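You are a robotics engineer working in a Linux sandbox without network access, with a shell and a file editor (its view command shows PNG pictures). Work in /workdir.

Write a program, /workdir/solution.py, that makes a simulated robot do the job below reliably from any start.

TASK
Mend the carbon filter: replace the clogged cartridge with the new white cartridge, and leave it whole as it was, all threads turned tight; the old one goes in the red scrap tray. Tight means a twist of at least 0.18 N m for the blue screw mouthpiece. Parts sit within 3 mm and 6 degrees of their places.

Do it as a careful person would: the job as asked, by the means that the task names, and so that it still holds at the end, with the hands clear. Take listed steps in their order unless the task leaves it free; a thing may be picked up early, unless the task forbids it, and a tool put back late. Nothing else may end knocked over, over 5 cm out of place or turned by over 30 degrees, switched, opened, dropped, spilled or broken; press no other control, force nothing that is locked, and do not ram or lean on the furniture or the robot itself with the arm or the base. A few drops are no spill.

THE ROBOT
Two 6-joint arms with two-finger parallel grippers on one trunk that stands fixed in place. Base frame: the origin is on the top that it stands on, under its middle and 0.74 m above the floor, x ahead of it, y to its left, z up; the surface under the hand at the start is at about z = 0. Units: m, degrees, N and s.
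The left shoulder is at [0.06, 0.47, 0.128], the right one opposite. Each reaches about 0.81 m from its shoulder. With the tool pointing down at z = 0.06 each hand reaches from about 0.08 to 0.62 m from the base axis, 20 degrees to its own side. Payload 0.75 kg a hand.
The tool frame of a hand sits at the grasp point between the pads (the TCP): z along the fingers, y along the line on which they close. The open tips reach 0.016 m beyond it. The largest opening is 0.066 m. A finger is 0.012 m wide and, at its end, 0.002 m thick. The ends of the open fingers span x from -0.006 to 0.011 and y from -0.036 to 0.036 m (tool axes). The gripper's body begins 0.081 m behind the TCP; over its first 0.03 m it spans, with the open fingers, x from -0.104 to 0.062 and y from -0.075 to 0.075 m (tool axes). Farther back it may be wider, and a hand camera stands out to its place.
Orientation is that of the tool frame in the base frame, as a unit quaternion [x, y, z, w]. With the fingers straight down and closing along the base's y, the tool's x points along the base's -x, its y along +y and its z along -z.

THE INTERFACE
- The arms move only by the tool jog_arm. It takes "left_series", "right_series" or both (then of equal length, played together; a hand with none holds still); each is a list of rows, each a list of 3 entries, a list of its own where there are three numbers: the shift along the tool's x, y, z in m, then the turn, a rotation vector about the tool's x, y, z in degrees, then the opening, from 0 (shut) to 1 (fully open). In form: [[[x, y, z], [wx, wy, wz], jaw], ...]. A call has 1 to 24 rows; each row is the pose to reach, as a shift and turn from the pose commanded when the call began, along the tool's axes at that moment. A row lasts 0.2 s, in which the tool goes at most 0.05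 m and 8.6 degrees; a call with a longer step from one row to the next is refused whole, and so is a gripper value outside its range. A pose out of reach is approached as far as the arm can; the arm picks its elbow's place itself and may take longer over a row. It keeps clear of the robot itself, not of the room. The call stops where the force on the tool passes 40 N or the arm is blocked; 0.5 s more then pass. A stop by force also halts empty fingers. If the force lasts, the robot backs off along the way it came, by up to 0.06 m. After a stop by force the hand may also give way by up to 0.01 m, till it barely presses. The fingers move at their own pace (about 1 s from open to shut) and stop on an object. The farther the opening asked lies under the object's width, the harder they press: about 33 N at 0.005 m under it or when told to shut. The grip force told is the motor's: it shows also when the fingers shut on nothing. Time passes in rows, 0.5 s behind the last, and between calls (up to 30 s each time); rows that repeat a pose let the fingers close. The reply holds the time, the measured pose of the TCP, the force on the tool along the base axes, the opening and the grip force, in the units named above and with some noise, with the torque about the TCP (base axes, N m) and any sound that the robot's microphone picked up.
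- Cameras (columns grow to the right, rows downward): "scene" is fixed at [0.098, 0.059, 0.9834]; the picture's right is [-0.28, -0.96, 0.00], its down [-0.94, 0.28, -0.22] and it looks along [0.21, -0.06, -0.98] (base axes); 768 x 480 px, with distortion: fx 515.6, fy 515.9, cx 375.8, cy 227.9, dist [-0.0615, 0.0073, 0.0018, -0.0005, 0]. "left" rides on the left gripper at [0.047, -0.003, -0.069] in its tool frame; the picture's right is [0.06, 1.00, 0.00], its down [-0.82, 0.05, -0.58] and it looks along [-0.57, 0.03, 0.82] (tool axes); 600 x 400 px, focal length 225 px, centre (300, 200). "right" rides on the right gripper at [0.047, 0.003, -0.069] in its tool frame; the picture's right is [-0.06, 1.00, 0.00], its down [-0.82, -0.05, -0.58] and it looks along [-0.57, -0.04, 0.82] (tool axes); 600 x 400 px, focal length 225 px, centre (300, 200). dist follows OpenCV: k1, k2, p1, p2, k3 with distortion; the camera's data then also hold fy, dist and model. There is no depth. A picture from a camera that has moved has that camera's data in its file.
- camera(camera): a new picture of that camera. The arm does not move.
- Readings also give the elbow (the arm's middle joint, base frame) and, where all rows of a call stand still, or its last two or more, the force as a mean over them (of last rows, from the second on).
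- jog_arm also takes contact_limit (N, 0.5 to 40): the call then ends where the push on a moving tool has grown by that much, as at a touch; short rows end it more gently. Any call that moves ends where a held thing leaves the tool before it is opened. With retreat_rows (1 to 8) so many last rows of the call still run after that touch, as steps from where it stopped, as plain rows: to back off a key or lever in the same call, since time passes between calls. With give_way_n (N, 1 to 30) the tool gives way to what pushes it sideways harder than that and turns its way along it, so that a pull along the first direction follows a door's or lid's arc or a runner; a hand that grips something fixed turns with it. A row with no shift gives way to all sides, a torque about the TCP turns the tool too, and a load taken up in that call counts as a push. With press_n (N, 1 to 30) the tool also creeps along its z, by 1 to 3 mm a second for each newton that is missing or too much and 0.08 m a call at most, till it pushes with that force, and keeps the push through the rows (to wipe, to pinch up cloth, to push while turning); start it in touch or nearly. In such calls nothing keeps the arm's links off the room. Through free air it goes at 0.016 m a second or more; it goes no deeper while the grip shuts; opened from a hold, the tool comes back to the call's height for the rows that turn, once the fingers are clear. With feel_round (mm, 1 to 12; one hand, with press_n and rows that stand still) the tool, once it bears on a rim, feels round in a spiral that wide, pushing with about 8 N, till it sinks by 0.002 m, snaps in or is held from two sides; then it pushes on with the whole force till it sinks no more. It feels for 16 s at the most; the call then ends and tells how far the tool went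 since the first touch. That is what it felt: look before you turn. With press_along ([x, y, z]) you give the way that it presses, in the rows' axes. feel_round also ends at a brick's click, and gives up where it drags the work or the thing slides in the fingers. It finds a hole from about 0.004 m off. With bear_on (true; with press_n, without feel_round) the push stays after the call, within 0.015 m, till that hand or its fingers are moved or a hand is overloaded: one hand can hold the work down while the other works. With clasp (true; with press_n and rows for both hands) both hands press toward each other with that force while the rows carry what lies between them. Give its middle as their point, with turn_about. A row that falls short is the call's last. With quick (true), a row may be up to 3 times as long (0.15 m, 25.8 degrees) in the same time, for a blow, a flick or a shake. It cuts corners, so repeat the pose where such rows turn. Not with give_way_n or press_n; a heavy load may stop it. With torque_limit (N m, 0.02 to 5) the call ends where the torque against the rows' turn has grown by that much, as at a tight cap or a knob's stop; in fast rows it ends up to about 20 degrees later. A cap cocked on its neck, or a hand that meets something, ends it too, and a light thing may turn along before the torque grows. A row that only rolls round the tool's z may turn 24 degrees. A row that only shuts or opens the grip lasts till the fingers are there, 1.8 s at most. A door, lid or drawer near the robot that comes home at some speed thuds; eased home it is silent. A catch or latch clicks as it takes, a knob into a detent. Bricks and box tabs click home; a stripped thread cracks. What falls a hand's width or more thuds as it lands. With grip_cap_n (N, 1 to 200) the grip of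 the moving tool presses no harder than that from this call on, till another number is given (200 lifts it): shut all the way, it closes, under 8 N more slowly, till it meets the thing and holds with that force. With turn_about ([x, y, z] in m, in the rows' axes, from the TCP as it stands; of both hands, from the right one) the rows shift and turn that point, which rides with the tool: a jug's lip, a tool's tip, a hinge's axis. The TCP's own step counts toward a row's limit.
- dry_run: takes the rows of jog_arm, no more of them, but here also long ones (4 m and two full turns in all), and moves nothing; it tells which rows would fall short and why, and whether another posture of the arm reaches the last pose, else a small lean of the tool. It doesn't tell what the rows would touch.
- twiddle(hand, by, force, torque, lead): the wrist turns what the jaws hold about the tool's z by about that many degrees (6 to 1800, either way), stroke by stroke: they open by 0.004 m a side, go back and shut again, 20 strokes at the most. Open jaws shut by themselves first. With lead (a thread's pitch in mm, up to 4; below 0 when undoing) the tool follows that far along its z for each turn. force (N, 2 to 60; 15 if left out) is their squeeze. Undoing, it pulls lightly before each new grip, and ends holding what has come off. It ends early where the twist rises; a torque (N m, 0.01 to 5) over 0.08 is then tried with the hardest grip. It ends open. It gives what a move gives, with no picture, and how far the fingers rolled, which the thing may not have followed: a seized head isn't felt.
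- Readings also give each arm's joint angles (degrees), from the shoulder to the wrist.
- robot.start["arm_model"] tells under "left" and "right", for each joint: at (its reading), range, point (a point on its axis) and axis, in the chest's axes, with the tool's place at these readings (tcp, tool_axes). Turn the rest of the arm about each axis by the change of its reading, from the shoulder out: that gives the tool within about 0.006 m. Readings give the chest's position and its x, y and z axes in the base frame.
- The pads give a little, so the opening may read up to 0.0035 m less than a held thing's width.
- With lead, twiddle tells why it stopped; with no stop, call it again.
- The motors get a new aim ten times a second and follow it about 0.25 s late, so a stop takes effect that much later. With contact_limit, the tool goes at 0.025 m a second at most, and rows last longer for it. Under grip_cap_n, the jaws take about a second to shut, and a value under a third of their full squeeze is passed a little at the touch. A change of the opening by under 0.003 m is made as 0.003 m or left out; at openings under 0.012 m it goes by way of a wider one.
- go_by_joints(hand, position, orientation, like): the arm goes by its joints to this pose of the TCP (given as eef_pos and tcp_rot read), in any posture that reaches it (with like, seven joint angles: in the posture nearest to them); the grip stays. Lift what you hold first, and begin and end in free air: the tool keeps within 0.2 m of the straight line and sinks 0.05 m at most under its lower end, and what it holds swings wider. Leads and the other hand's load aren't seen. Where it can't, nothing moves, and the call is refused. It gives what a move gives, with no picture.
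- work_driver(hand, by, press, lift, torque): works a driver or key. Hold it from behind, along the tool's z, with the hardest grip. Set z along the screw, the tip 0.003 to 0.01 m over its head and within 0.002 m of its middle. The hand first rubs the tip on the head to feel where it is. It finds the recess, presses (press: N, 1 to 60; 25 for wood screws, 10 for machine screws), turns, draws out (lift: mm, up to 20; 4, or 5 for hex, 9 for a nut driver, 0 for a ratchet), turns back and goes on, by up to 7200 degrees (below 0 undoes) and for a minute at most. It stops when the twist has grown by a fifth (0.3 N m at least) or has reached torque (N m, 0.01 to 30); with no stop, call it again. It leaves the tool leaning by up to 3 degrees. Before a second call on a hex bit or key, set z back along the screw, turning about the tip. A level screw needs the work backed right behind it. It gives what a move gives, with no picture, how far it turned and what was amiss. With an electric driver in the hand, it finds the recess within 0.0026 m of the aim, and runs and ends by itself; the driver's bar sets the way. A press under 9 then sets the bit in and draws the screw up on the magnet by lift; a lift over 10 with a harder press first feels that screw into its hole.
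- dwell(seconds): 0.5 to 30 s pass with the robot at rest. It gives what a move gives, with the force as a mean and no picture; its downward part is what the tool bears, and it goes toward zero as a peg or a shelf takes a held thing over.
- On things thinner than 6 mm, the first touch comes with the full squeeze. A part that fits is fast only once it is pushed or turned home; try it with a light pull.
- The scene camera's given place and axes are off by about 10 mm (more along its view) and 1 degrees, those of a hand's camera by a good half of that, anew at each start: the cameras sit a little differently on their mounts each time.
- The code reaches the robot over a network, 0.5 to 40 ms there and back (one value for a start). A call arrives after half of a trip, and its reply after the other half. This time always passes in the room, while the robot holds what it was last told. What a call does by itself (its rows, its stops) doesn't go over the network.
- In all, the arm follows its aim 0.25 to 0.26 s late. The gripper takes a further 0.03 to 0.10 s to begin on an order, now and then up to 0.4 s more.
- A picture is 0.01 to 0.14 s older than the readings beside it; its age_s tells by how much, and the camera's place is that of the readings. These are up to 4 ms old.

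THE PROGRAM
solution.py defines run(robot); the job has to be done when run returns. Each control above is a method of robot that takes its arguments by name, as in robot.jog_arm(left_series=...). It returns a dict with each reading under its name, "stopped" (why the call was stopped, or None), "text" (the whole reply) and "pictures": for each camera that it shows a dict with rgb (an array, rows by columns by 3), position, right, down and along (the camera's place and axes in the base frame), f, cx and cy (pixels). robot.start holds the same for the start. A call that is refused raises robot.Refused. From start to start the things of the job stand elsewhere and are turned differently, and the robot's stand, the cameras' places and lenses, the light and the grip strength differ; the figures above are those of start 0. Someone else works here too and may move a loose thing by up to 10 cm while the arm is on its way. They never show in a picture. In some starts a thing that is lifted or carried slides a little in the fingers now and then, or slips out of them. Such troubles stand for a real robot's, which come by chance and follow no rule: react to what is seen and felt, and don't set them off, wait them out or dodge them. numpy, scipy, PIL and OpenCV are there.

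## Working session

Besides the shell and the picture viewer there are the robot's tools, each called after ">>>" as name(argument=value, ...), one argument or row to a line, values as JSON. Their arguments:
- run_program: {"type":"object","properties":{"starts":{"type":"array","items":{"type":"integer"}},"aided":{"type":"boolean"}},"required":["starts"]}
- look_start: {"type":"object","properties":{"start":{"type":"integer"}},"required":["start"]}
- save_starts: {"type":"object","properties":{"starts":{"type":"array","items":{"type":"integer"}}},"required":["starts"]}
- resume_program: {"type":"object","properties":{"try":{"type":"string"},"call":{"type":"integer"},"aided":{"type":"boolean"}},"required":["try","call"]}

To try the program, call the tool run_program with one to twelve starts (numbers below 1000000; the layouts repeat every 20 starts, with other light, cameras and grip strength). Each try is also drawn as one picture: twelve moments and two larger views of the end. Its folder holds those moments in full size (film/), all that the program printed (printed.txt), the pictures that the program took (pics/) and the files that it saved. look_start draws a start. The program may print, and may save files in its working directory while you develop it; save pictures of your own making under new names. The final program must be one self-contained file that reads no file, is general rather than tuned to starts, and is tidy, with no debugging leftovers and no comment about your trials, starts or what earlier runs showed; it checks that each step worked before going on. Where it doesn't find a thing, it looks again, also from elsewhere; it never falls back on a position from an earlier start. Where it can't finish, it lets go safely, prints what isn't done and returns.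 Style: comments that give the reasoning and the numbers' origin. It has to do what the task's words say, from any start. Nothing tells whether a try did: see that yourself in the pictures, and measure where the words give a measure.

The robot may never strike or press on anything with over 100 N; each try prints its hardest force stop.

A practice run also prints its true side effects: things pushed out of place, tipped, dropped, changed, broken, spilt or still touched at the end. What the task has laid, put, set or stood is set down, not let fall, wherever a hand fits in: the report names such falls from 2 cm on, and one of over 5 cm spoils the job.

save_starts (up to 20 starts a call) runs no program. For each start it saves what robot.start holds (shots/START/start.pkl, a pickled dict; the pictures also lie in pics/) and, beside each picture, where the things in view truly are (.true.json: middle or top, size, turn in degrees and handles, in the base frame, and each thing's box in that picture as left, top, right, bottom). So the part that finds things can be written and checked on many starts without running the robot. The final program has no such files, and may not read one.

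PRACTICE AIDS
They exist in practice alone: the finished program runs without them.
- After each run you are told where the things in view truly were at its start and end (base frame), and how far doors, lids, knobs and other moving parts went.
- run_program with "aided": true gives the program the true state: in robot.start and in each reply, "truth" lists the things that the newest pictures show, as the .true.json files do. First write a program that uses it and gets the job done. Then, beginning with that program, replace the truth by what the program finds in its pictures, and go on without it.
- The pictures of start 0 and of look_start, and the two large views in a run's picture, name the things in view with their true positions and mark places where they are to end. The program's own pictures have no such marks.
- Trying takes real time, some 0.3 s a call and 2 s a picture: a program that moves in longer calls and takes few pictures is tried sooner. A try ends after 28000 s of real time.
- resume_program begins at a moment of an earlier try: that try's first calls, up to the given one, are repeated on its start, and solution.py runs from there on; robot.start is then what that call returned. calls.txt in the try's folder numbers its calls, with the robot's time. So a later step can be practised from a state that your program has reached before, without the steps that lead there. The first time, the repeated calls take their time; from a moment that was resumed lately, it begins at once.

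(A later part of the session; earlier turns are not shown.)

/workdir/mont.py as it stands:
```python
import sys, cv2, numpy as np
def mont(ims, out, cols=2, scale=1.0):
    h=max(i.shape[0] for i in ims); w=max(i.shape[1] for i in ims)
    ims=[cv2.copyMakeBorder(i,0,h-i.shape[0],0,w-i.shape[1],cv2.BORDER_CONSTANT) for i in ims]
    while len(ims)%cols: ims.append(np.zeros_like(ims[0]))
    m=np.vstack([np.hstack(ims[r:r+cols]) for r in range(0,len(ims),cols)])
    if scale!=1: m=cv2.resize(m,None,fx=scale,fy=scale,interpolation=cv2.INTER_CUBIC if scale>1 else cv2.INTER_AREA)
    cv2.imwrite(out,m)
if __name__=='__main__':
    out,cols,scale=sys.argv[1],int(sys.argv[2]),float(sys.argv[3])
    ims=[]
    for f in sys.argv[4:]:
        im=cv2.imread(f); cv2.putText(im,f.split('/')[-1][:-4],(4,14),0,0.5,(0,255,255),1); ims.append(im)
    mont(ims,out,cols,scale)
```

```bash
cd /workdir && cat src/aided.py; cat show.py; ls runs; ls runs/016_start8
```

```text
class Part:
    def __init__(s,name,height,width,grasp,seat,open_): s.name,s.height,s.width,s.grasp,s.seat,s.open=name,height,width,grasp,seat,open_
def seek2(v,img,c,r,reach,cap,scales):
    uv,nn,ok=outline(v,c,r); m=v.pixels(c); uv,nn=uv[ok],nn[ok]
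    if ok.sum()<20: return c,0
    G=np.mgrid[-reach:reach+1,-reach:reach+1].reshape(2,-1).T[:,None]; best=(-9,)
    for k in scales:
        P=m+(uv-m)*k+G
        sc=np.clip((sample(img,P+1.5*nn)-sample(img,P-1.5*nn))/cap,-0.3,1).mean(1); i=sc.argmax()
        if sc[i]>best[0]: best=(sc[i],m+G[i,0],k)
    sc,m,k=best
    return v.on_plane(m,v.p+(c-v.p)/k,v.R[:,2]),sc
def fit2(v,img,c,r,least,n,reaches):
    for reach in reaches:
        uv,nn,ok=outline(v,c,r,UP,n); E,g=find_edges(img,uv,nn,reach); E=E[ok&(g>least)]
        if len(E)<8: return E[:0]
        c=least_squares(lambda x:soft(v.off_circle(E,x,r)*2),c,x_scale=0.001).x
    return E[np.abs(v.off_circle(E,c,r))<1]
def calibrate(arms,c0):
    O=[]; z=np.zeros(28); base={}
    sig=np.r_[[.02,.02],np.tile(np.r_[np.radians([1.5,1.5,1.5,2.5,2.5,2.5]),.002,[.0003]*3,np.radians([.15]*3)],2)]
    def model(z,A):
        x=(z*sig)[2+13*arms.index(A):][:13]; m=base[A]
        return x[:7],Camera(m.p+x[7:10],turn(x[10:])@m.R,m.lens)
    def res(z):
        r=[z]; cc=c0+np.r_[(z*sig)[:2],0]
        for A,q,E,E2 in O:
            e,m=model(z,A); p,R=A.true_pose(q,e); v=Camera(p+R@m.p,R@m.R,m.lens)
            r+=[.5*soft(v.off_circle(E,at(cc,.0255),.0546)/.6),.4*soft(v.off_circle(E2,at(cc,.139),.0045)/.6)]
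        return np.concatenate(r)
    cc=c0
    for A in arms:
        base[A],good=fit_mount(A.robot.start['pictures'][A.name],A.given_mount); A.mount=base[A]; log('mount',good)
        u=A.outward(c0); w=np.cross(UP,u); back=max(0,apart(c0,A.shoulder)-.54); first=True
        for rad,tan,h,roll,tilt in [(-.03,0,.2,0,0),(-.05,0,.23,0,0),(-.03,.04,.18,0,0),(-.07,0,.19,0,20),(-.09,0,.15,0,0),(-.03,-.04,.18,0,0),(-.005,0,.172,-70,0),(-.005,0,.172,70,0),(0,0,.165,0,0)]:
            A.move(at(cc+(rad-back)*u+tan*w,h),roll,tilt); v=A.look('cal'); far=45 if first else 12; first=False
            f1,sc=seek2(v,v.feature['green'],at(cc,.0255),.0546,far,.04,(.94,.97,1,1.03,1.06)); E=fit2(v,v.feature['green'],f1,.0546,.02,72,(5,3,2))
            B=v.feature['bore']
            t1,sc2=seek2(v,B+np.minimum(cv2.GaussianBlur(v.feature['blue'],(0,0),3),.15)*5,at(cc,.139),.0045,far,.5,(.9,1,1.1)); E2=fit2(v,B,t1,.0045,.15,36,(3,2))
            if len(E2)<30 or sc2<.7: E2=E2[:0]
            if len(E)<25: E=E[:0]
            O.append((A,A.q,E,E2)); z=least_squares(res,z,max_nfev=5).x; cc=c0+np.r_[(z*sig)[:2],0]
            for X in base: X.errors,X.mount=model(z,X); X.place(X.q)
        log('cal',A.name,np.degrees(A.errors[:6]).round(2),(z*sig)[2+13*arms.index(A):][6:10]*1000,(cc-c0)*1000,[(len(o[2]),len(o[3])) for o in O if o[0] is A],res(z)[28:].std())
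        if A is arms[0]: home(A)
    return cc
def home(A): A.move(np.array([.38,.33*np.sign(A.shoulder[1]),.25]))
def run(robot):
  try:
    TRUTH.update({t['name']:t for t in robot.start['truth']})
    EXTRA=[4,8,16][int(robot.start['left_eef_pos'][0]*1e4)%3]
    L,Rr=Arm(robot,'left'),Arm(robot,'right')
    true=lambda n:np.array(TRUTH[n].get('centre'))
    c0=at(true('glass filter dome'),0)
    A,B=(L,Rr) if c0[1]>0 else (Rr,L)
    for X in (L,Rr): X.look('start')
    home(A)
    M=Part('blue screw mouthpiece',.036,.030,.0195,.1105,.046); D=Part('glass filter dome',.076,.0565,.058,.027,.066)
    S=Part('brass filter screen',.015,.0164,.0195,.071,.032); O=Part('clogged cartridge',.04,.0415,.03,.031,.06); W=Part('white cartridge',.04,.0415,.03,.031,.06)
    last={}
    def watch(where):
        for n,t in TRUTH.items():
            if 'centre' in t:
                k=(t['centre'],t['yaw'],t['tilt'])
                if n in last and (np.abs(np.subtract(k[0],last[n][0])).max()>.0025 or abs(k[2]-last[n][2])>2): log('   ',where,n,k)
                elif n in last: continue
                last[n]=k
    def look(X,tag): v=X.look(tag); watch(tag); return v
    c=calibrate([B,A],c0); off=c-c0
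    def pick(X,P,lean,rod):
        X.grip(.066)
        for i in range(4):
            p=at(true(P.name)+off if not rod else c,P.seat if rod else .011)
            if i==0: X.move(at(X.p,max(.17,X.p[2]))); X.move(at(p,.17))
            X.go(at(p,max(p[2]+P.height,.116 if rod else 0)+.035),0,lean); look(X,P.name+' hover')
            if rod or apart(true(P.name)+off,p)<.003: break
        X.grip(P.open); X.settle(at(p,X.p[2]),0,lean,.001); X.move(p+UP*P.grasp,0,lean,.008); X.settle(p+UP*P.grasp,0,lean); look(X,P.name+' around')
        X.grip(0); X.held=P; look(X,P.name+' held'); P.hold=X.p[2]-p[2]; log('held',P.name,X.opening,((X.p-p)*1000).round(1))
        X.move(at(p,(.133 if rod else .045)+P.hold),0,lean,.006); X.go(at(p,(.133 if rod else .045)+P.hold),0,lean) if X.p[2]<(.13 if rod else .04)+P.hold else 0; look(X,P.name+' up')
    def put(X,P,p,lean):
        X.move(at(p,X.p[2]),0,lean); look(X,P.name+' over'); X.go(p+UP*(P.hold+.012),0,lean); look(X,P.name+' low'); X.move(p+UP*(P.hold-.002),0,lean,.003)
        X.held=None; X.grip(P.open); look(X,P.name+' set'); X.move(p+UP*(P.height+.035),0,lean,.01); X.grip(.066); look(X,P.name+' parked')
    def onto(X,P,lean):
        X.go(at(c+unit(at(X.p-c,0))*.13,.135+P.hold),0,lean); X.move(at(c,.135+P.hold),0,lean); X.settle(at(c,.122+P.hold),0,lean); look(X,P.name+' aim')
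        X.move(at(c,P.seat+P.hold-.002),0,lean,.003); look(X,P.name+' in'); log('in',P.name,((X.p-at(c,P.seat+P.hold))*1000).round(1))
        X.held=None; X.grip(P.open); look(X,P.name+' on'); X.move(at(c,.17),0,None,.01); X.grip(.066); look(X,P.name+' done')
    s=np.sign(A.shoulder[1]); mid=at(c+[-.115,0,0],.011); mid[1]=np.clip(mid[1],-.03,.03)
    if A is L:
        l=B.lean_for(at(mid,.08),at(true(W.name),.09)); home(A); pick(B,W,l,False); put(B,W,mid,l); B.move(at(B.p,.17)); home(B)
    A.grip(.046); A.go(at(c,.165),-120,0); A.settle(at(c,.1235),-120,0); look(A,'screw')
    for i in range(11):
        A.grip(.02); A.roll(240); A.grip(.041); A.roll(-240); look(A,'screw')
    lean={P:A.lean_for(at(c,.135+P.grasp)) for P in (M,D,S,O,W)}; log('lean',list(lean.values()))
    spots={M:[.06,.115*s,.011],D:[-.02,.125*s,.011],S:[-.1,.09*s,.011]}
    if A is Rr:
        cand=[np.array([x,y,.011]) for x in np.arange(-.12,.09,.01) for y in np.arange(-.33,-.05,.01) if np.hypot(x,y)>.12]
        taken=[true(W.name)-c0]
        for P in (D,M,S):
            spots[P]=min((k for k in cand if min(apart(k,t) for t in taken)>.09),key=lambda k:np.hypot(k[0],k[1])); taken.append(spots[P])
    for P in (M,D,S):
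        pick(A,P,lean[P],True); put(A,P,c+spots[P],lean[P])
    pick(A,O,lean[O],True)
    if A is L: put(A,O,at(true('red scrap tray')+off,.015),lean[O])
    else:
        put(A,O,mid,lean[O]); A.move(at(A.p,.17)); home(A); l=B.lean_for(at(mid,.08)); pick(B,O,l,False); put(B,O,at(true('red scrap tray')+off,.015),l); B.move(at(B.p,.17)); home(B)
    for P in (W,S,D,M):
        l=A.lean_for(at(c,.135+P.grasp),at(true(P.name),.09)); pick(A,P,l,False); onto(A,P,l)
    A.grip(.046); A.go(at(c,.165),120,0); A.settle(at(c,.1255),120,0); look(A,'screw')
    for i in range(8):
        A.grip(.02); A.roll(-240); A.grip(.041); A.roll(240); look(A,'screw'); log('stroke',((A.p-c)*1000).round(1),[(TRUTH[n]['centre'][2],TRUTH[n]['yaw']) for n in (M.name,'steel filter foot')])
    tq=[]; rec=[]
    def yaws(): A.picture(); PICS.pop(); return (TRUTH[M.name]['yaw']-TRUTH['steel filter foot']['yaw'],TRUTH['steel filter foot']['yaw'],A.twist)
    for j in range(4):
        A.grip(.02)
        for i in range(30):
            A.roll(-6); tq.append(A.twist)
            if A.twist>.17: break
        else:
            A.grip(.041); A.roll(180); continue
        break
    log('tq',len(tq),np.median(tq),np.std(tq[:-4]),np.array(tq[-8:]))
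    rec=[yaws()]
    for i in range(EXTRA):
        A.roll(-3); rec.append(yaws())
        if 'crack' in A.reply['text']: log(A.reply['text']); break
    log('tighten',' '.join('%d/%d/%.2f'%r for r in rec)); A.grip(.041); A.grip(.02); rec=[yaws()]
    for i in range(16): A.roll(2); rec.append(yaws())
    log('undo',' '.join('%d/%d/%.2f'%r for r in rec))
    A.grip(.046); look(A,'tight'); A.move(at(c,.2)); A.grip(.066); look(A,'end'); home(A)
  except Retry as e:
    log('RETRY',e); print(e)
    for X in (L,Rr):
        X.held=None; look(X,'lost'); X.grip(.066); X.move(at(X.p,.22)); look(X,'lost')
  finally:
    dump()

import sys,pickle,glob,cv2,numpy as np
from mont import mont
# show.py run cols scale crop(x0,y0,x1,y1|-) idx...
run=sorted(glob.glob(f'runs/*{sys.argv[1]}*'))[-1]
P=pickle.load(open(run+'/pics.pkl','rb'))
cols,scale=int(sys.argv[2]),float(sys.argv[3]); crop=[0,0,600,400] if sys.argv[4]=='-' else list(map(int,sys.argv[4].split(',')))
sel=[]
for a in sys.argv[5:]:
    if ':' in a: lo,hi=a.split(':'); sel+=list(range(len(P)))[int(lo or 0):int(hi) if hi else None]
    elif a.lstrip('-').isdigit(): sel.append(int(a)%len(P))
    else: sel+=[i for i,p in enumerate(P) if p['tag']==a]
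ims=[]
for i in sel:
    im=P[i]['pic']['rgb'][crop[1]:crop[3],crop[0]:crop[2],::-1]
    im=cv2.resize(im,None,fx=scale,fy=scale,interpolation=cv2.INTER_CUBIC if scale>1 else cv2.INTER_AREA)
    for E in P[i].get('marks',[]):
        for e in E: cv2.circle(im,tuple(((np.array(e)-crop[:2]+.5)*scale-.5).round().astype(int)),1,(0,0,255),-1)
    cv2.putText(im,f"{i} {P[i]['tag']} {P[i]['arm'][0]}",(4,14),0,0.5,(0,255,255),1); ims.append(im)
mont(ims,'v/m.png',cols)
002_start0
003_start0
003_start1
003_start2
004_start0
005_start0
005_start1
005_start14
005_start4
006_start0
007_start0
007_start1
007_start14
007_start3
007_start4
008_start0
009_start0
010_start0
011_start0
012_start0
012_start4
013_start4
013_start6
014_start4
014_start6
015_start0
015_start11
015_start4
016_start1
016_start2
016_start3
016_start5
016_start6
016_start7
016_start8
016_start9
calls.txt
film
film.png
log.txt
misc.pkl
pics
pics.pkl
printed.txt
solution.py
```

```bash
cd /workdir && for s in 3 6; do echo == $s; grep -E '^(tq|tighten|undo|stroke|cal|in |held|RETRY|STOP)' runs/016_start$s/log.txt | cut -c1-420; cat runs/016_start$s/printed.txt | head; done
```

```text
== 3
cal right [-0.24  0.15 -0.3  -0.1   2.62 -1.19] [-0.0385  0.0961 -0.2568 -0.0334] [-6.0852 -2.8584  0.    ] [(51, 0), (52, 36), (56, 36), (54, 36), (52, 36), (46, 36), (51, 0), (48, 0), (49, 36)] 0.3192495405732192
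cal left [ 0.15 -0.35  0.38  0.26  1.58 -0.27] [-1.1951  0.332  -0.3054 -0.0487] [-9.4411 -1.2886  0.    ] [(50, 36), (51, 36), (49, 31), (55, 36), (51, 36), (50, 36), (48, 36), (50, 36), (45, 36)] 0.29072305361811085
held white cartridge 0.0406 [-1.3 -1.1 30.3]
held blue screw mouthpiece 0.03 [ 0.5 -0.9 19. ]
held glass filter dome 0.056 [ 1.2 -0.7 58.1]
held brass filter screen 0.0162 [ 1.2 -0.5 20.6]
held clogged cartridge 0.0412 [ 0.4 -0.8 29.9]
held white cartridge 0.0409 [ 0.4 -0.4 29. ]
in white cartridge [ 0.9 -0.6  0.3]
held brass filter screen 0.0157 [ 0.2 -1.  19.6]
in brass filter screen [0.9 0.1 0.5]
held glass filter dome 0.0557 [ 1.  -0.3 57.1]
in glass filter dome [-0.8 -0.5  0.9]
held blue screw mouthpiece 0.0297 [-0.3 -1.4 18.8]
in blue screw mouthpiece [ 0.4 -0.3  4.3]
stroke [ -0.2   0.4 124.6] [(0.127, 138.0), (0.064, -92.0)]
stroke [ -0.6  -0.7 125.1] [(0.126, -104.0), (0.064, -93.0)]
stroke [  0.5  -1.  124.9] [(0.126, 17.0), (0.064, -93.0)]
stroke [  0.1   0.2 124.2] [(0.125, 140.0), (0.064, -94.0)]
stroke [  0.1  -0.9 124.7] [(0.124, -101.0), (0.064, -94.0)]
stroke [ -0.2   0.2 124.2] [(0.123, 20.0), (0.064, -95.0)]
stroke [  0.5  -0.4 123.9] [(0.122, 142.0), (0.064, -95.0)]
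stroke [  0.2  -0.2 123.6] [(0.121, -99.0), (0.064, -95.0)]
tq 43 0.06 0.01982169034880789 [0.05 0.07 0.06 0.07 0.04 0.07 0.07 0.2 ]
tighten 101/-95/0.20 98/-95/0.24 96/-95/0.24 93/-95/0.27 94/-96/0.11 93/-96/0.18 93/-96/0.28 92/-96/0.32 91/-97/0.34 89/-97/0.40 88/-99/0.18 88/-101/0.37 87/-103/0.38 86/-105/0.24 86/-107/0.37 86/-110/0.38 86/-112/0.42
undo 86/-112/0.02 86/-112/-0.24 86/-111/-0.32 86/-111/-0.35 86/-110/-0.35 86/-109/-0.35 88/-109/-0.38 90/-109/-0.38 92/-109/-0.30 94/-109/-0.26 97/-109/-0.21 99/-109/-0.26 101/-109/-0.17 103/-109/-0.13 105/-109/-0.12 107/-109/-0.08 109/-109/-0.07
== 6
cal left [-0.15 -0.16 -0.66  0.78  1.01  2.66] [-2.1909  0.0327  0.277   0.0932] [-2.4486 -1.0198  0.    ] [(51, 36), (53, 36), (46, 36), (54, 36), (51, 36), (51, 36), (47, 0), (51, 0), (49, 36)] 0.28224251485979474
cal right [ 1.94  0.01 -0.18 -5.33  1.69  2.45] [-1.4929  0.4149  0.4348  0.0187] [-7.3045 -3.375   0.    ] [(44, 0), (52, 36), (53, 0), (56, 36), (53, 36), (43, 0), (46, 36), (48, 36), (39, 36)] 0.28445885707337887
held blue screw mouthpiece 0.0308 [ 0.1  0.9 20.7]
held glass filter dome 0.0559 [ 0.8  0.6 59.1]
held brass filter screen 0.0156 [ 0.2  1.  20.2]
held clogged cartridge 0.041 [ 0.3  1.3 30.9]
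held clogged cartridge 0.0414 [-0.1  0.3 29. ]
held white cartridge 0.0399 [ 0.6  0.2 29.4]
in white cartridge [0.5 1.6 0.5]
held brass filter screen 0.0156 [ 1.2  1.  18.8]
in brass filter screen [-0.2  2.2  0.4]
held glass filter dome 0.0559 [ 0.2 -0.6 57.5]
in glass filter dome [-0.4  0.5 -0.2]
held blue screw mouthpiece 0.0304 [ 0.5  1.  19.1]
in blue screw mouthpiece [0.2 2.5 0.3]
stroke [ -1.    1.4 125.8] [(0.127, 135.0), (0.064, -90.0)]
stroke [ -1.1   1.3 125.1] [(0.127, -100.0), (0.064, -90.0)]
stroke [ -1.4   1.  126.7] [(0.126, 19.0), (0.064, -90.0)]
stroke [ -1.3   1.4 125.5] [(0.125, 139.0), (0.064, -90.0)]
stroke [ -1.2   0.8 125.2] [(0.124, -98.0), (0.064, -90.0)]
stroke [ -0.9   1.3 125.4] [(0.123, 20.0), (0.064, -90.0)]
stroke [ -0.8   1.4 125.4] [(0.122, 141.0), (0.064, -90.0)]
stroke [ -0.5   1.6 125.3] [(0.122, -96.0), (0.064, -90.0)]
tq 44 0.065 0.028526303651191822 [0.06 0.09 0.1  0.04 0.04 0.07 0.13 0.18]
tighten 87/-90/0.18 84/-90/0.16 81/-90/0.23 78/-90/0.27 75/-90/0.32
undo 75/-90/0.02 75/-90/-0.13 75/-90/-0.08 75/-90/-0.10 76/-90/-0.20 76/-90/-0.26 78/-90/-0.25 80/-90/-0.16 82/-90/-0.21 84/-90/-0.20 86/-90/-0.20 88/-90/-0.19 90/-90/-0.12 92/-90/-0.12 95/-90/-0.10 97/-90/-0.06 99/-90/-0.08
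```

```bash
cd /workdir && echo == 8; grep -v '^settle' runs/016_start8/log.txt | tail -40 | cut -c1-250; cat runs/016_start8/printed.txt; echo == 5; grep -v '^settle' runs/016_start5/log.txt | tail -20 | cut -c1-250;  cat runs/016_start5/printed.txt; echo == 1; tail -5 runs/016_start1/log.txt | cut -c1-250; cat runs/016_start1/printed.txt; tail -5 runs/016_start1/calls.txt | cut -c1-400
```

```text
== 8
    clogged cartridge low clogged cartridge ([0.192, -0.034, 0.039], -77.0, 1)
    clogged cartridge set clogged cartridge ([0.194, -0.032, 0.031], -77.0, 0)
held clogged cartridge 0.041 [-1.6 -0.5 29.4]
    clogged cartridge up clogged cartridge ([0.194, -0.033, 0.063], -78.0, 0)
    clogged cartridge over clogged cartridge ([0.264, 0.184, 0.068], -57.0, 1)
    clogged cartridge low clogged cartridge ([0.264, 0.186, 0.047], -57.0, 0)
    clogged cartridge set clogged cartridge ([0.263, 0.187, 0.035], -57.0, 0)
held white cartridge 0.041 [ 0.3  1.6 29.4]
    white cartridge up white cartridge ([0.193, -0.252, 0.066], -125.0, 0)
    white cartridge aim white cartridge ([0.304, -0.045, 0.141], -124.0, 1)
    white cartridge in white cartridge ([0.306, -0.048, 0.051], -125.0, 0)
in white cartridge [0.8 0.9 0.3]
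held brass filter screen 0.0155 [ 1.  1. 20.]
    brass filter screen up brass filter screen ([0.194, -0.097, 0.05], -89.0, 1)
    brass filter screen aim brass filter screen ([0.305, -0.047, 0.129], -98.0, 0)
    brass filter screen in brass filter screen ([0.306, -0.047, 0.079], -98.0, 0)
in brass filter screen [ 0.8  1.2 -1. ]
held glass filter dome 0.0562 [ 0.7  0.7 58.5]
    glass filter dome up glass filter dome ([0.385, -0.14, 0.078], -104.0, 2)
    glass filter dome aim glass filter dome ([0.305, -0.047, 0.158], -90.0, 1)
    glass filter dome in glass filter dome ([0.305, -0.047, 0.066], -91.0, 0)
in glass filter dome [0.9 1.2 1.3]
held blue screw mouthpiece 0.0306 [ 0.7  0.6 19.7]
    blue screw mouthpiece up blue screw mouthpiece ([0.295, -0.171, 0.06], 3.0, 1)
    blue screw mouthpiece aim blue screw mouthpiece ([0.306, -0.046, 0.139], 31.0, 0)
    blue screw mouthpiece in blue screw mouthpiece ([0.307, -0.044, 0.134], 27.0, 5)
in blue screw mouthpiece [1.6 3.1 5.7]
    blue screw mouthpiece on blue screw mouthpiece ([0.447, 0.115, 0.03], 167.0, 167)
    blue screw mouthpiece done blue screw mouthpiece ([0.441, 0.132, 0.025], 139.0, 110)
stroke [  0.7   1.8 127.7] [(0.025, 139.0), (0.064, -90.0)]
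stroke [  0.3   1.5 128.1] [(0.025, 139.0), (0.064, -90.0)]
stroke [ -0.2   2.5 128.3] [(0.025, 139.0), (0.064, -90.0)]
stroke [  0.5   2.2 128.5] [(0.025, 139.0), (0.064, -90.0)]
stroke [  0.3   1.9 128.5] [(0.025, 139.0), (0.064, -90.0)]
stroke [  1.    2.7 128.5] [(0.025, 139.0), (0.064, -90.0)]
stroke [  0.2   1.8 128.1] [(0.025, 139.0), (0.064, -90.0)]
stroke [  0.4   1.6 127.8] [(0.025, 139.0), (0.064, -90.0)]
tq 120 0.03 0.020490420023097353 [ 0.08  0.02  0.02 -0.01  0.    0.06  0.02  0.01]
tighten 229/-90/0.00 229/-90/0.04 229/-90/0.03 229/-90/0.05 229/-90/0.01 229/-90/0.00 229/-90/-0.01 229/-90/0.04 229/-90/0.03 229/-90/0.04 229/-90/0.03 229/-90/0.07 229/-90/0.04 229/-90/0.01 229/-90/0.04 229/-90/0.02 229/-90/0.02
undo 229/-90/0.01 229/-90/-0.03 229/-90/-0.01 229/-90/-0.03 229/-90/-0.02 229/-90/-0.05 229/-90/-0.02 229/-90/-0.03 229/-90/-0.06 229/-90/-0.05 229/-90/-0.05 229/-90/-0.03 229/-90/-0.05 229/-90/-0.02 229/-90/-0.04 229/-90/-0.03 229/-90/-0.07
== 5
    clogged cartridge up clogged cartridge ([0.305, 0.052, 0.147], -85.0, 1)
    clogged cartridge over clogged cartridge ([0.262, 0.285, 0.148], -67.0, 1)
    clogged cartridge low clogged cartridge ([0.264, 0.287, 0.045], -66.0, 0)
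    clogged cartridge set clogged cartridge ([0.264, 0.289, 0.035], -66.0, 0)
held white cartridge 0.04 [-0.  -0.9 29.7]
    white cartridge up white cartridge ([0.193, 0.033, 0.062], -60.0, 1)
    white cartridge aim white cartridge ([0.304, 0.052, 0.143], -46.0, 1)
    white cartridge in white cartridge ([0.305, 0.053, 0.051], -46.0, 0)
in white cartridge [ 0.2 -0.2 -0.5]
held brass filter screen 0.0156 [-0.2 -0.2 19. ]
    brass filter screen up brass filter screen ([0.205, 0.145, 0.051], -89.0, 0)
    brass filter screen aim brass filter screen ([0.305, 0.052, 0.129], -82.0, 0)
    brass filter screen in brass filter screen ([0.305, 0.053, 0.079], -82.0, 0)
in brass filter screen [-0.8  1.2 -0.1]
    glass filter dome hover glass filter dome ([0.228, 0.152, 0.049], -79.0, 0)
held glass filter dome 0.0563 [-0.3  0.  58. ]
    glass filter dome up glass filter dome ([0.227, 0.154, 0.082], -79.0, 0)
STOP left stopped in row 6 (left hand): the held thing left the tool; the commanded pose is now the measured one
RETRY the glass filter dome slipped out of the fingers
    lost glass filter dome ([0.235, 0.164, 0.049], -87.0, 0)
the glass filter dome slipped out of the fingers
== 1
settle 5 [-0.4 -0.4  1.8] [ 0.4 -1.1  1. ] 0.95
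held white cartridge 0.0413 [-0.4  1.5 29. ]
    white cartridge up white cartridge ([0.327, -0.244, 0.065], -51.0, 1)
    white cartridge over white cartridge ([0.179, -0.047, 0.069], -20.0, 2)
    white cartridge low white cartridge ([0.186, -0.052, 0.054], -20.0, 5)
Traceback (most recent call last):
  File "solution.py", line 481, in run
    l=B.lean_for(at(mid,.08),at(true(W.name),.09)); home(A); pick(B,W,l,False); put(B,W,mid,l); B.move(at(B.p,.17)); home(B)
                                                                                ~~~^^^^^^^^^^^
  File "solution.py", line 473, in put
    X.move(at(p,X.p[2]),0,lean); look(X,P.name+' over'); X.go(p+UP*(P.hold+.012),0,lean); look(X,P.name+' low'); X.move(p+UP*(P.hold-.002),0,lean,.003)
                                                                                                                 ~~~~~~^^^^^^^^^^^^^^^^^^^^^^^^^^^^^^^^
  File "solution.py", line 349, in move
    self.play([self.q + self.sag] * 3)
    ~~~~~~~~~^^^^^^^^^^^^^^^^^^^^^^^^^
  File "solution.py", line 325, in play
    self.send(rows, path[i:i + 24][-1])
    ~~~~~~~~~^^^^^^^^^^^^^^^^^^^^^^^^^^
  File "solution.py", line 301, in send
    reply = self.robot.jog_arm(**{self.name + '_series': rows}, **limits)
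Refused: row 1 steps farther than a row can; nothing moved
106 142.8 s jog_arm
107 143.9 s jog_arm
108 143.9 s camera
109 148.6 s jog_arm
110 149.3 s jog_arm
```

```bash
cd /workdir && python3 - <<'E'
import pickle
P=pickle.load(open('runs/016_start3/pics.pkl','rb'))
print([(i,p['tag'].replace('blue screw ','').replace('glass filter ','').replace('brass filter ','').replace(' cartridge',''),p['arm'][0]) for i,p in enumerate(P) if p['tag'] not in('cal','screw')])
print(P[30]['truth'])
E
python3 show.py 016_start3 3 0.9 - 0 1 'white cartridge hover' 'blue screw mouthpiece hover' 'glass filter dome hover' 'brass filter screen hover' 'clogged cartridge hover' 'clogged cartridge over'
```

```text
[(0, 'start', 'l'), (1, 'start', 'r'), (20, 'white hover', 'r'), (21, 'white around', 'r'), (22, 'white held', 'r'), (23, 'white up', 'r'), (24, 'white over', 'r'), (25, 'white low', 'r'), (26, 'white set', 'r'), (27, 'white parked', 'r'), (40, 'mouthpiece hover', 'l'), (41, 'mouthpiece around', 'l'), (42, 'mouthpiece held', 'l'), (43, 'mouthpiece up', 'l'), (44, 'mouthpiece over', 'l'), (45, 'mouthpiece low', 'l'), (46, 'mouthpiece set', 'l'), (47, 'mouthpiece parked', 'l'), (48, 'dome hover', 'l'), (49, 'dome around', 'l'), (50, 'dome held', 'l'), (51, 'dome up', 'l'), (52, 'dome over', 'l'), (53, 'dome low', 'l'), (54, 'dome set', 'l'), (55, 'dome parked', 'l'), (56, 'screen hover', 'l'), (57, 'screen around', 'l'), (58, 'screen held', 'l'), (59, 'screen up', 'l'), (60, 'screen over', 'l'), (61, 'screen low', 'l'), (62, 'screen set', 'l'), (63, 'screen parked', 'l'), (64, 'clogged hover', 'l'), (65, 'clogged around', 'l'), (66, 'clogged held', 'l'), (67, 'clogged up', 'l'), (68, 'clogged over', 'l'), (69, 'clogged low', 'l'), (70, 'clogged set', 'l'), (71, 'clogged parked', 'l'),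 (72, 'white hover', 'l'), (73, 'white around', 'l'), (74, 'white held', 'l'), (75, 'white up', 'l'), (76, 'white aim', 'l'), (77, 'white in', 'l'), (78, 'white on', 'l'), (79, 'white done', 'l'), (80, 'screen hover', 'l'), (81, 'screen around', 'l'), (82, 'screen held', 'l'), (83, 'screen up', 'l'), (84, 'screen aim', 'l'), (85, 'screen in', 'l'), (86, 'screen on', 'l'), (87, 'screen done', 'l'), (88, 'dome hover', 'l'), (89, 'dome around', 'l'), (90, 'dome held', 'l'), (91, 'dome up', 'l'), (92, 'dome aim', 'l'), (93, 'dome in', 'l'), (94, 'dome on', 'l'), (95, 'dome done', 'l'), (96, 'mouthpiece hover', 'l'), (97, 'mouthpiece around', 'l'), (98, 'mouthpiece held', 'l'), (99, 'mouthpiece up', 'l'), (100, 'mouthpiece aim', 'l'), (101, 'mouthpiece in', 'l'), (102, 'mouthpiece on', 'l'), (103, 'mouthpiece done', 'l'), (113, 'tight', 'l'), (114, 'end', 'l')]
{'white cartridge': {'name': 'white cartridge', 'centre': [0.192, 0.032, 0.031], 'size': [0.042, 0.042, 0.04], 'yaw': -128.0, 'tilt': 0, 'foot_top_z': [0.011, 0.051]}, 'glass filter dome': {'name': 'glass filter dome', 'centre': [0.305, 0.052, 0.065], 'size': [0.058, 0.056, 0.076], 'yaw': -90.0, 'tilt': 0, 'foot_top_z': [0.027, 0.103]}, 'blue screw mouthpiece': {'name': 'blue screw mouthpiece', 'centre': [0.305, 0.052, 0.122], 'size': [0.032, 0.03, 0.036], 'yaw': 27.0, 'tilt': 0, 'foot_top_z': [0.104, 0.14]}, 'scrap': {'name': 'scrap', 'top': [0.265, 0.287, 0.015], 'size': [0.114, 0.089], 'yaw': -90.0}, 'steel filter foot': {'name': 'steel filter foot', 'centre': [0.316, 0.052, 0.064], 'size': [0.11, 0.13, 0.105], 'yaw': -90.0, 'tilt': 0, 'foot_top_z': [0.011, 0.116]}, 'green work board': {'name': 'green work board', 'centre': [0.415, 0.052, 0.006], 'size': [0.72, 0.52, 0.011], 'yaw': -90.0, 'tilt': 0, 'foot_top_z': [0.0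, 0.011]}, 'filter leaflet': {'name': 'filter leaflet', 'centre': [0.572, 0.052, 0.144], 'size': [0.42, 0.193, 0.265], 'yaw': -90.0, 'tilt': 0, 'foot_top_z': [0.011, 0.276]}, 'red scrap tray': {'name': 'red scrap tray', 'centre': [0.265, 0.287, 0.02], 'size': [0.12, 0.095, 0.018], 'yaw': -90.0, 'tilt': 0, 'foot_top_z': [0.011, 0.029]}}
```

View /workdir/v/m.png

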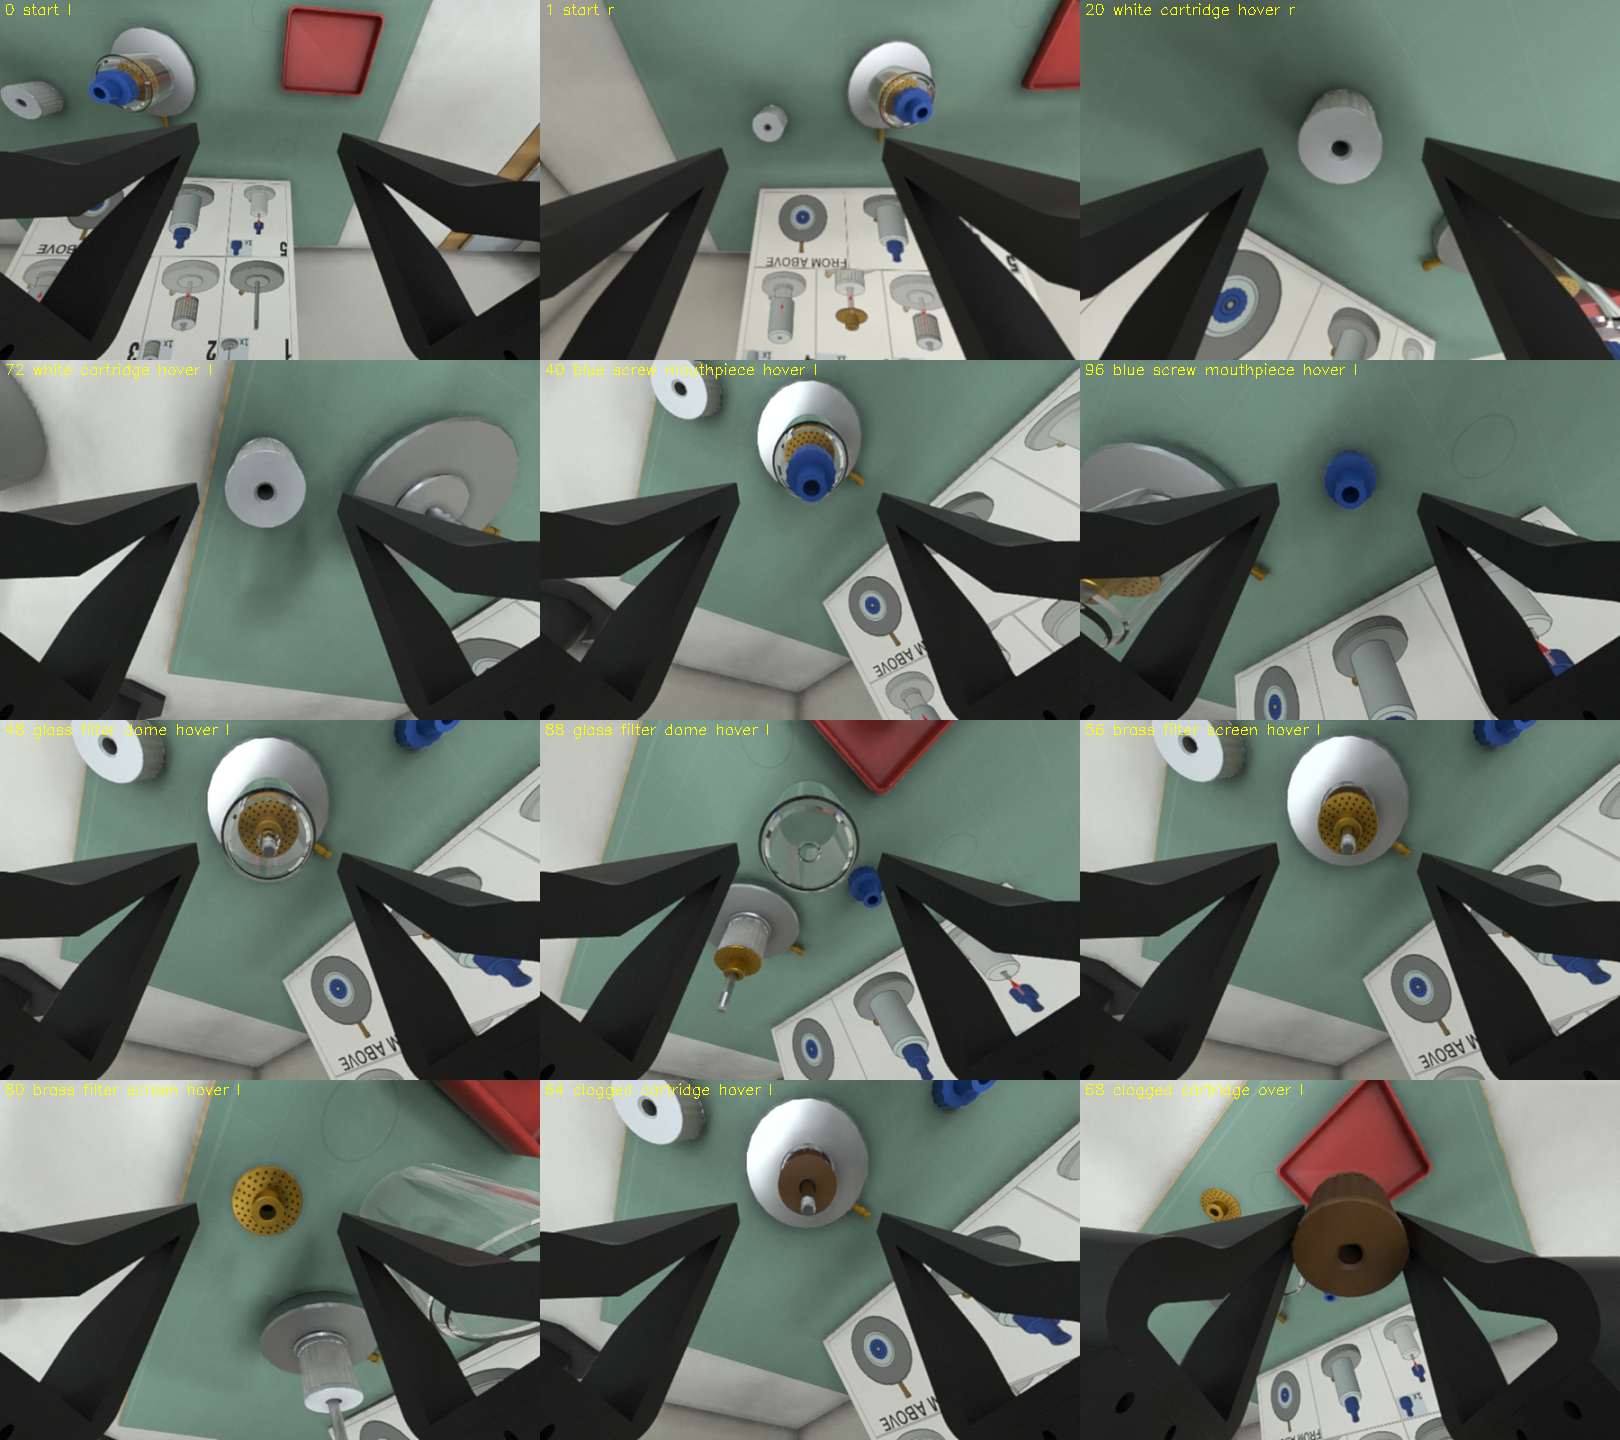

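```bash
cd /workdir && python3 show.py 016_start3 5 1.25 170,40,430,320 73:78 81:86 89:94 97:102
```

```text
(no output)
```

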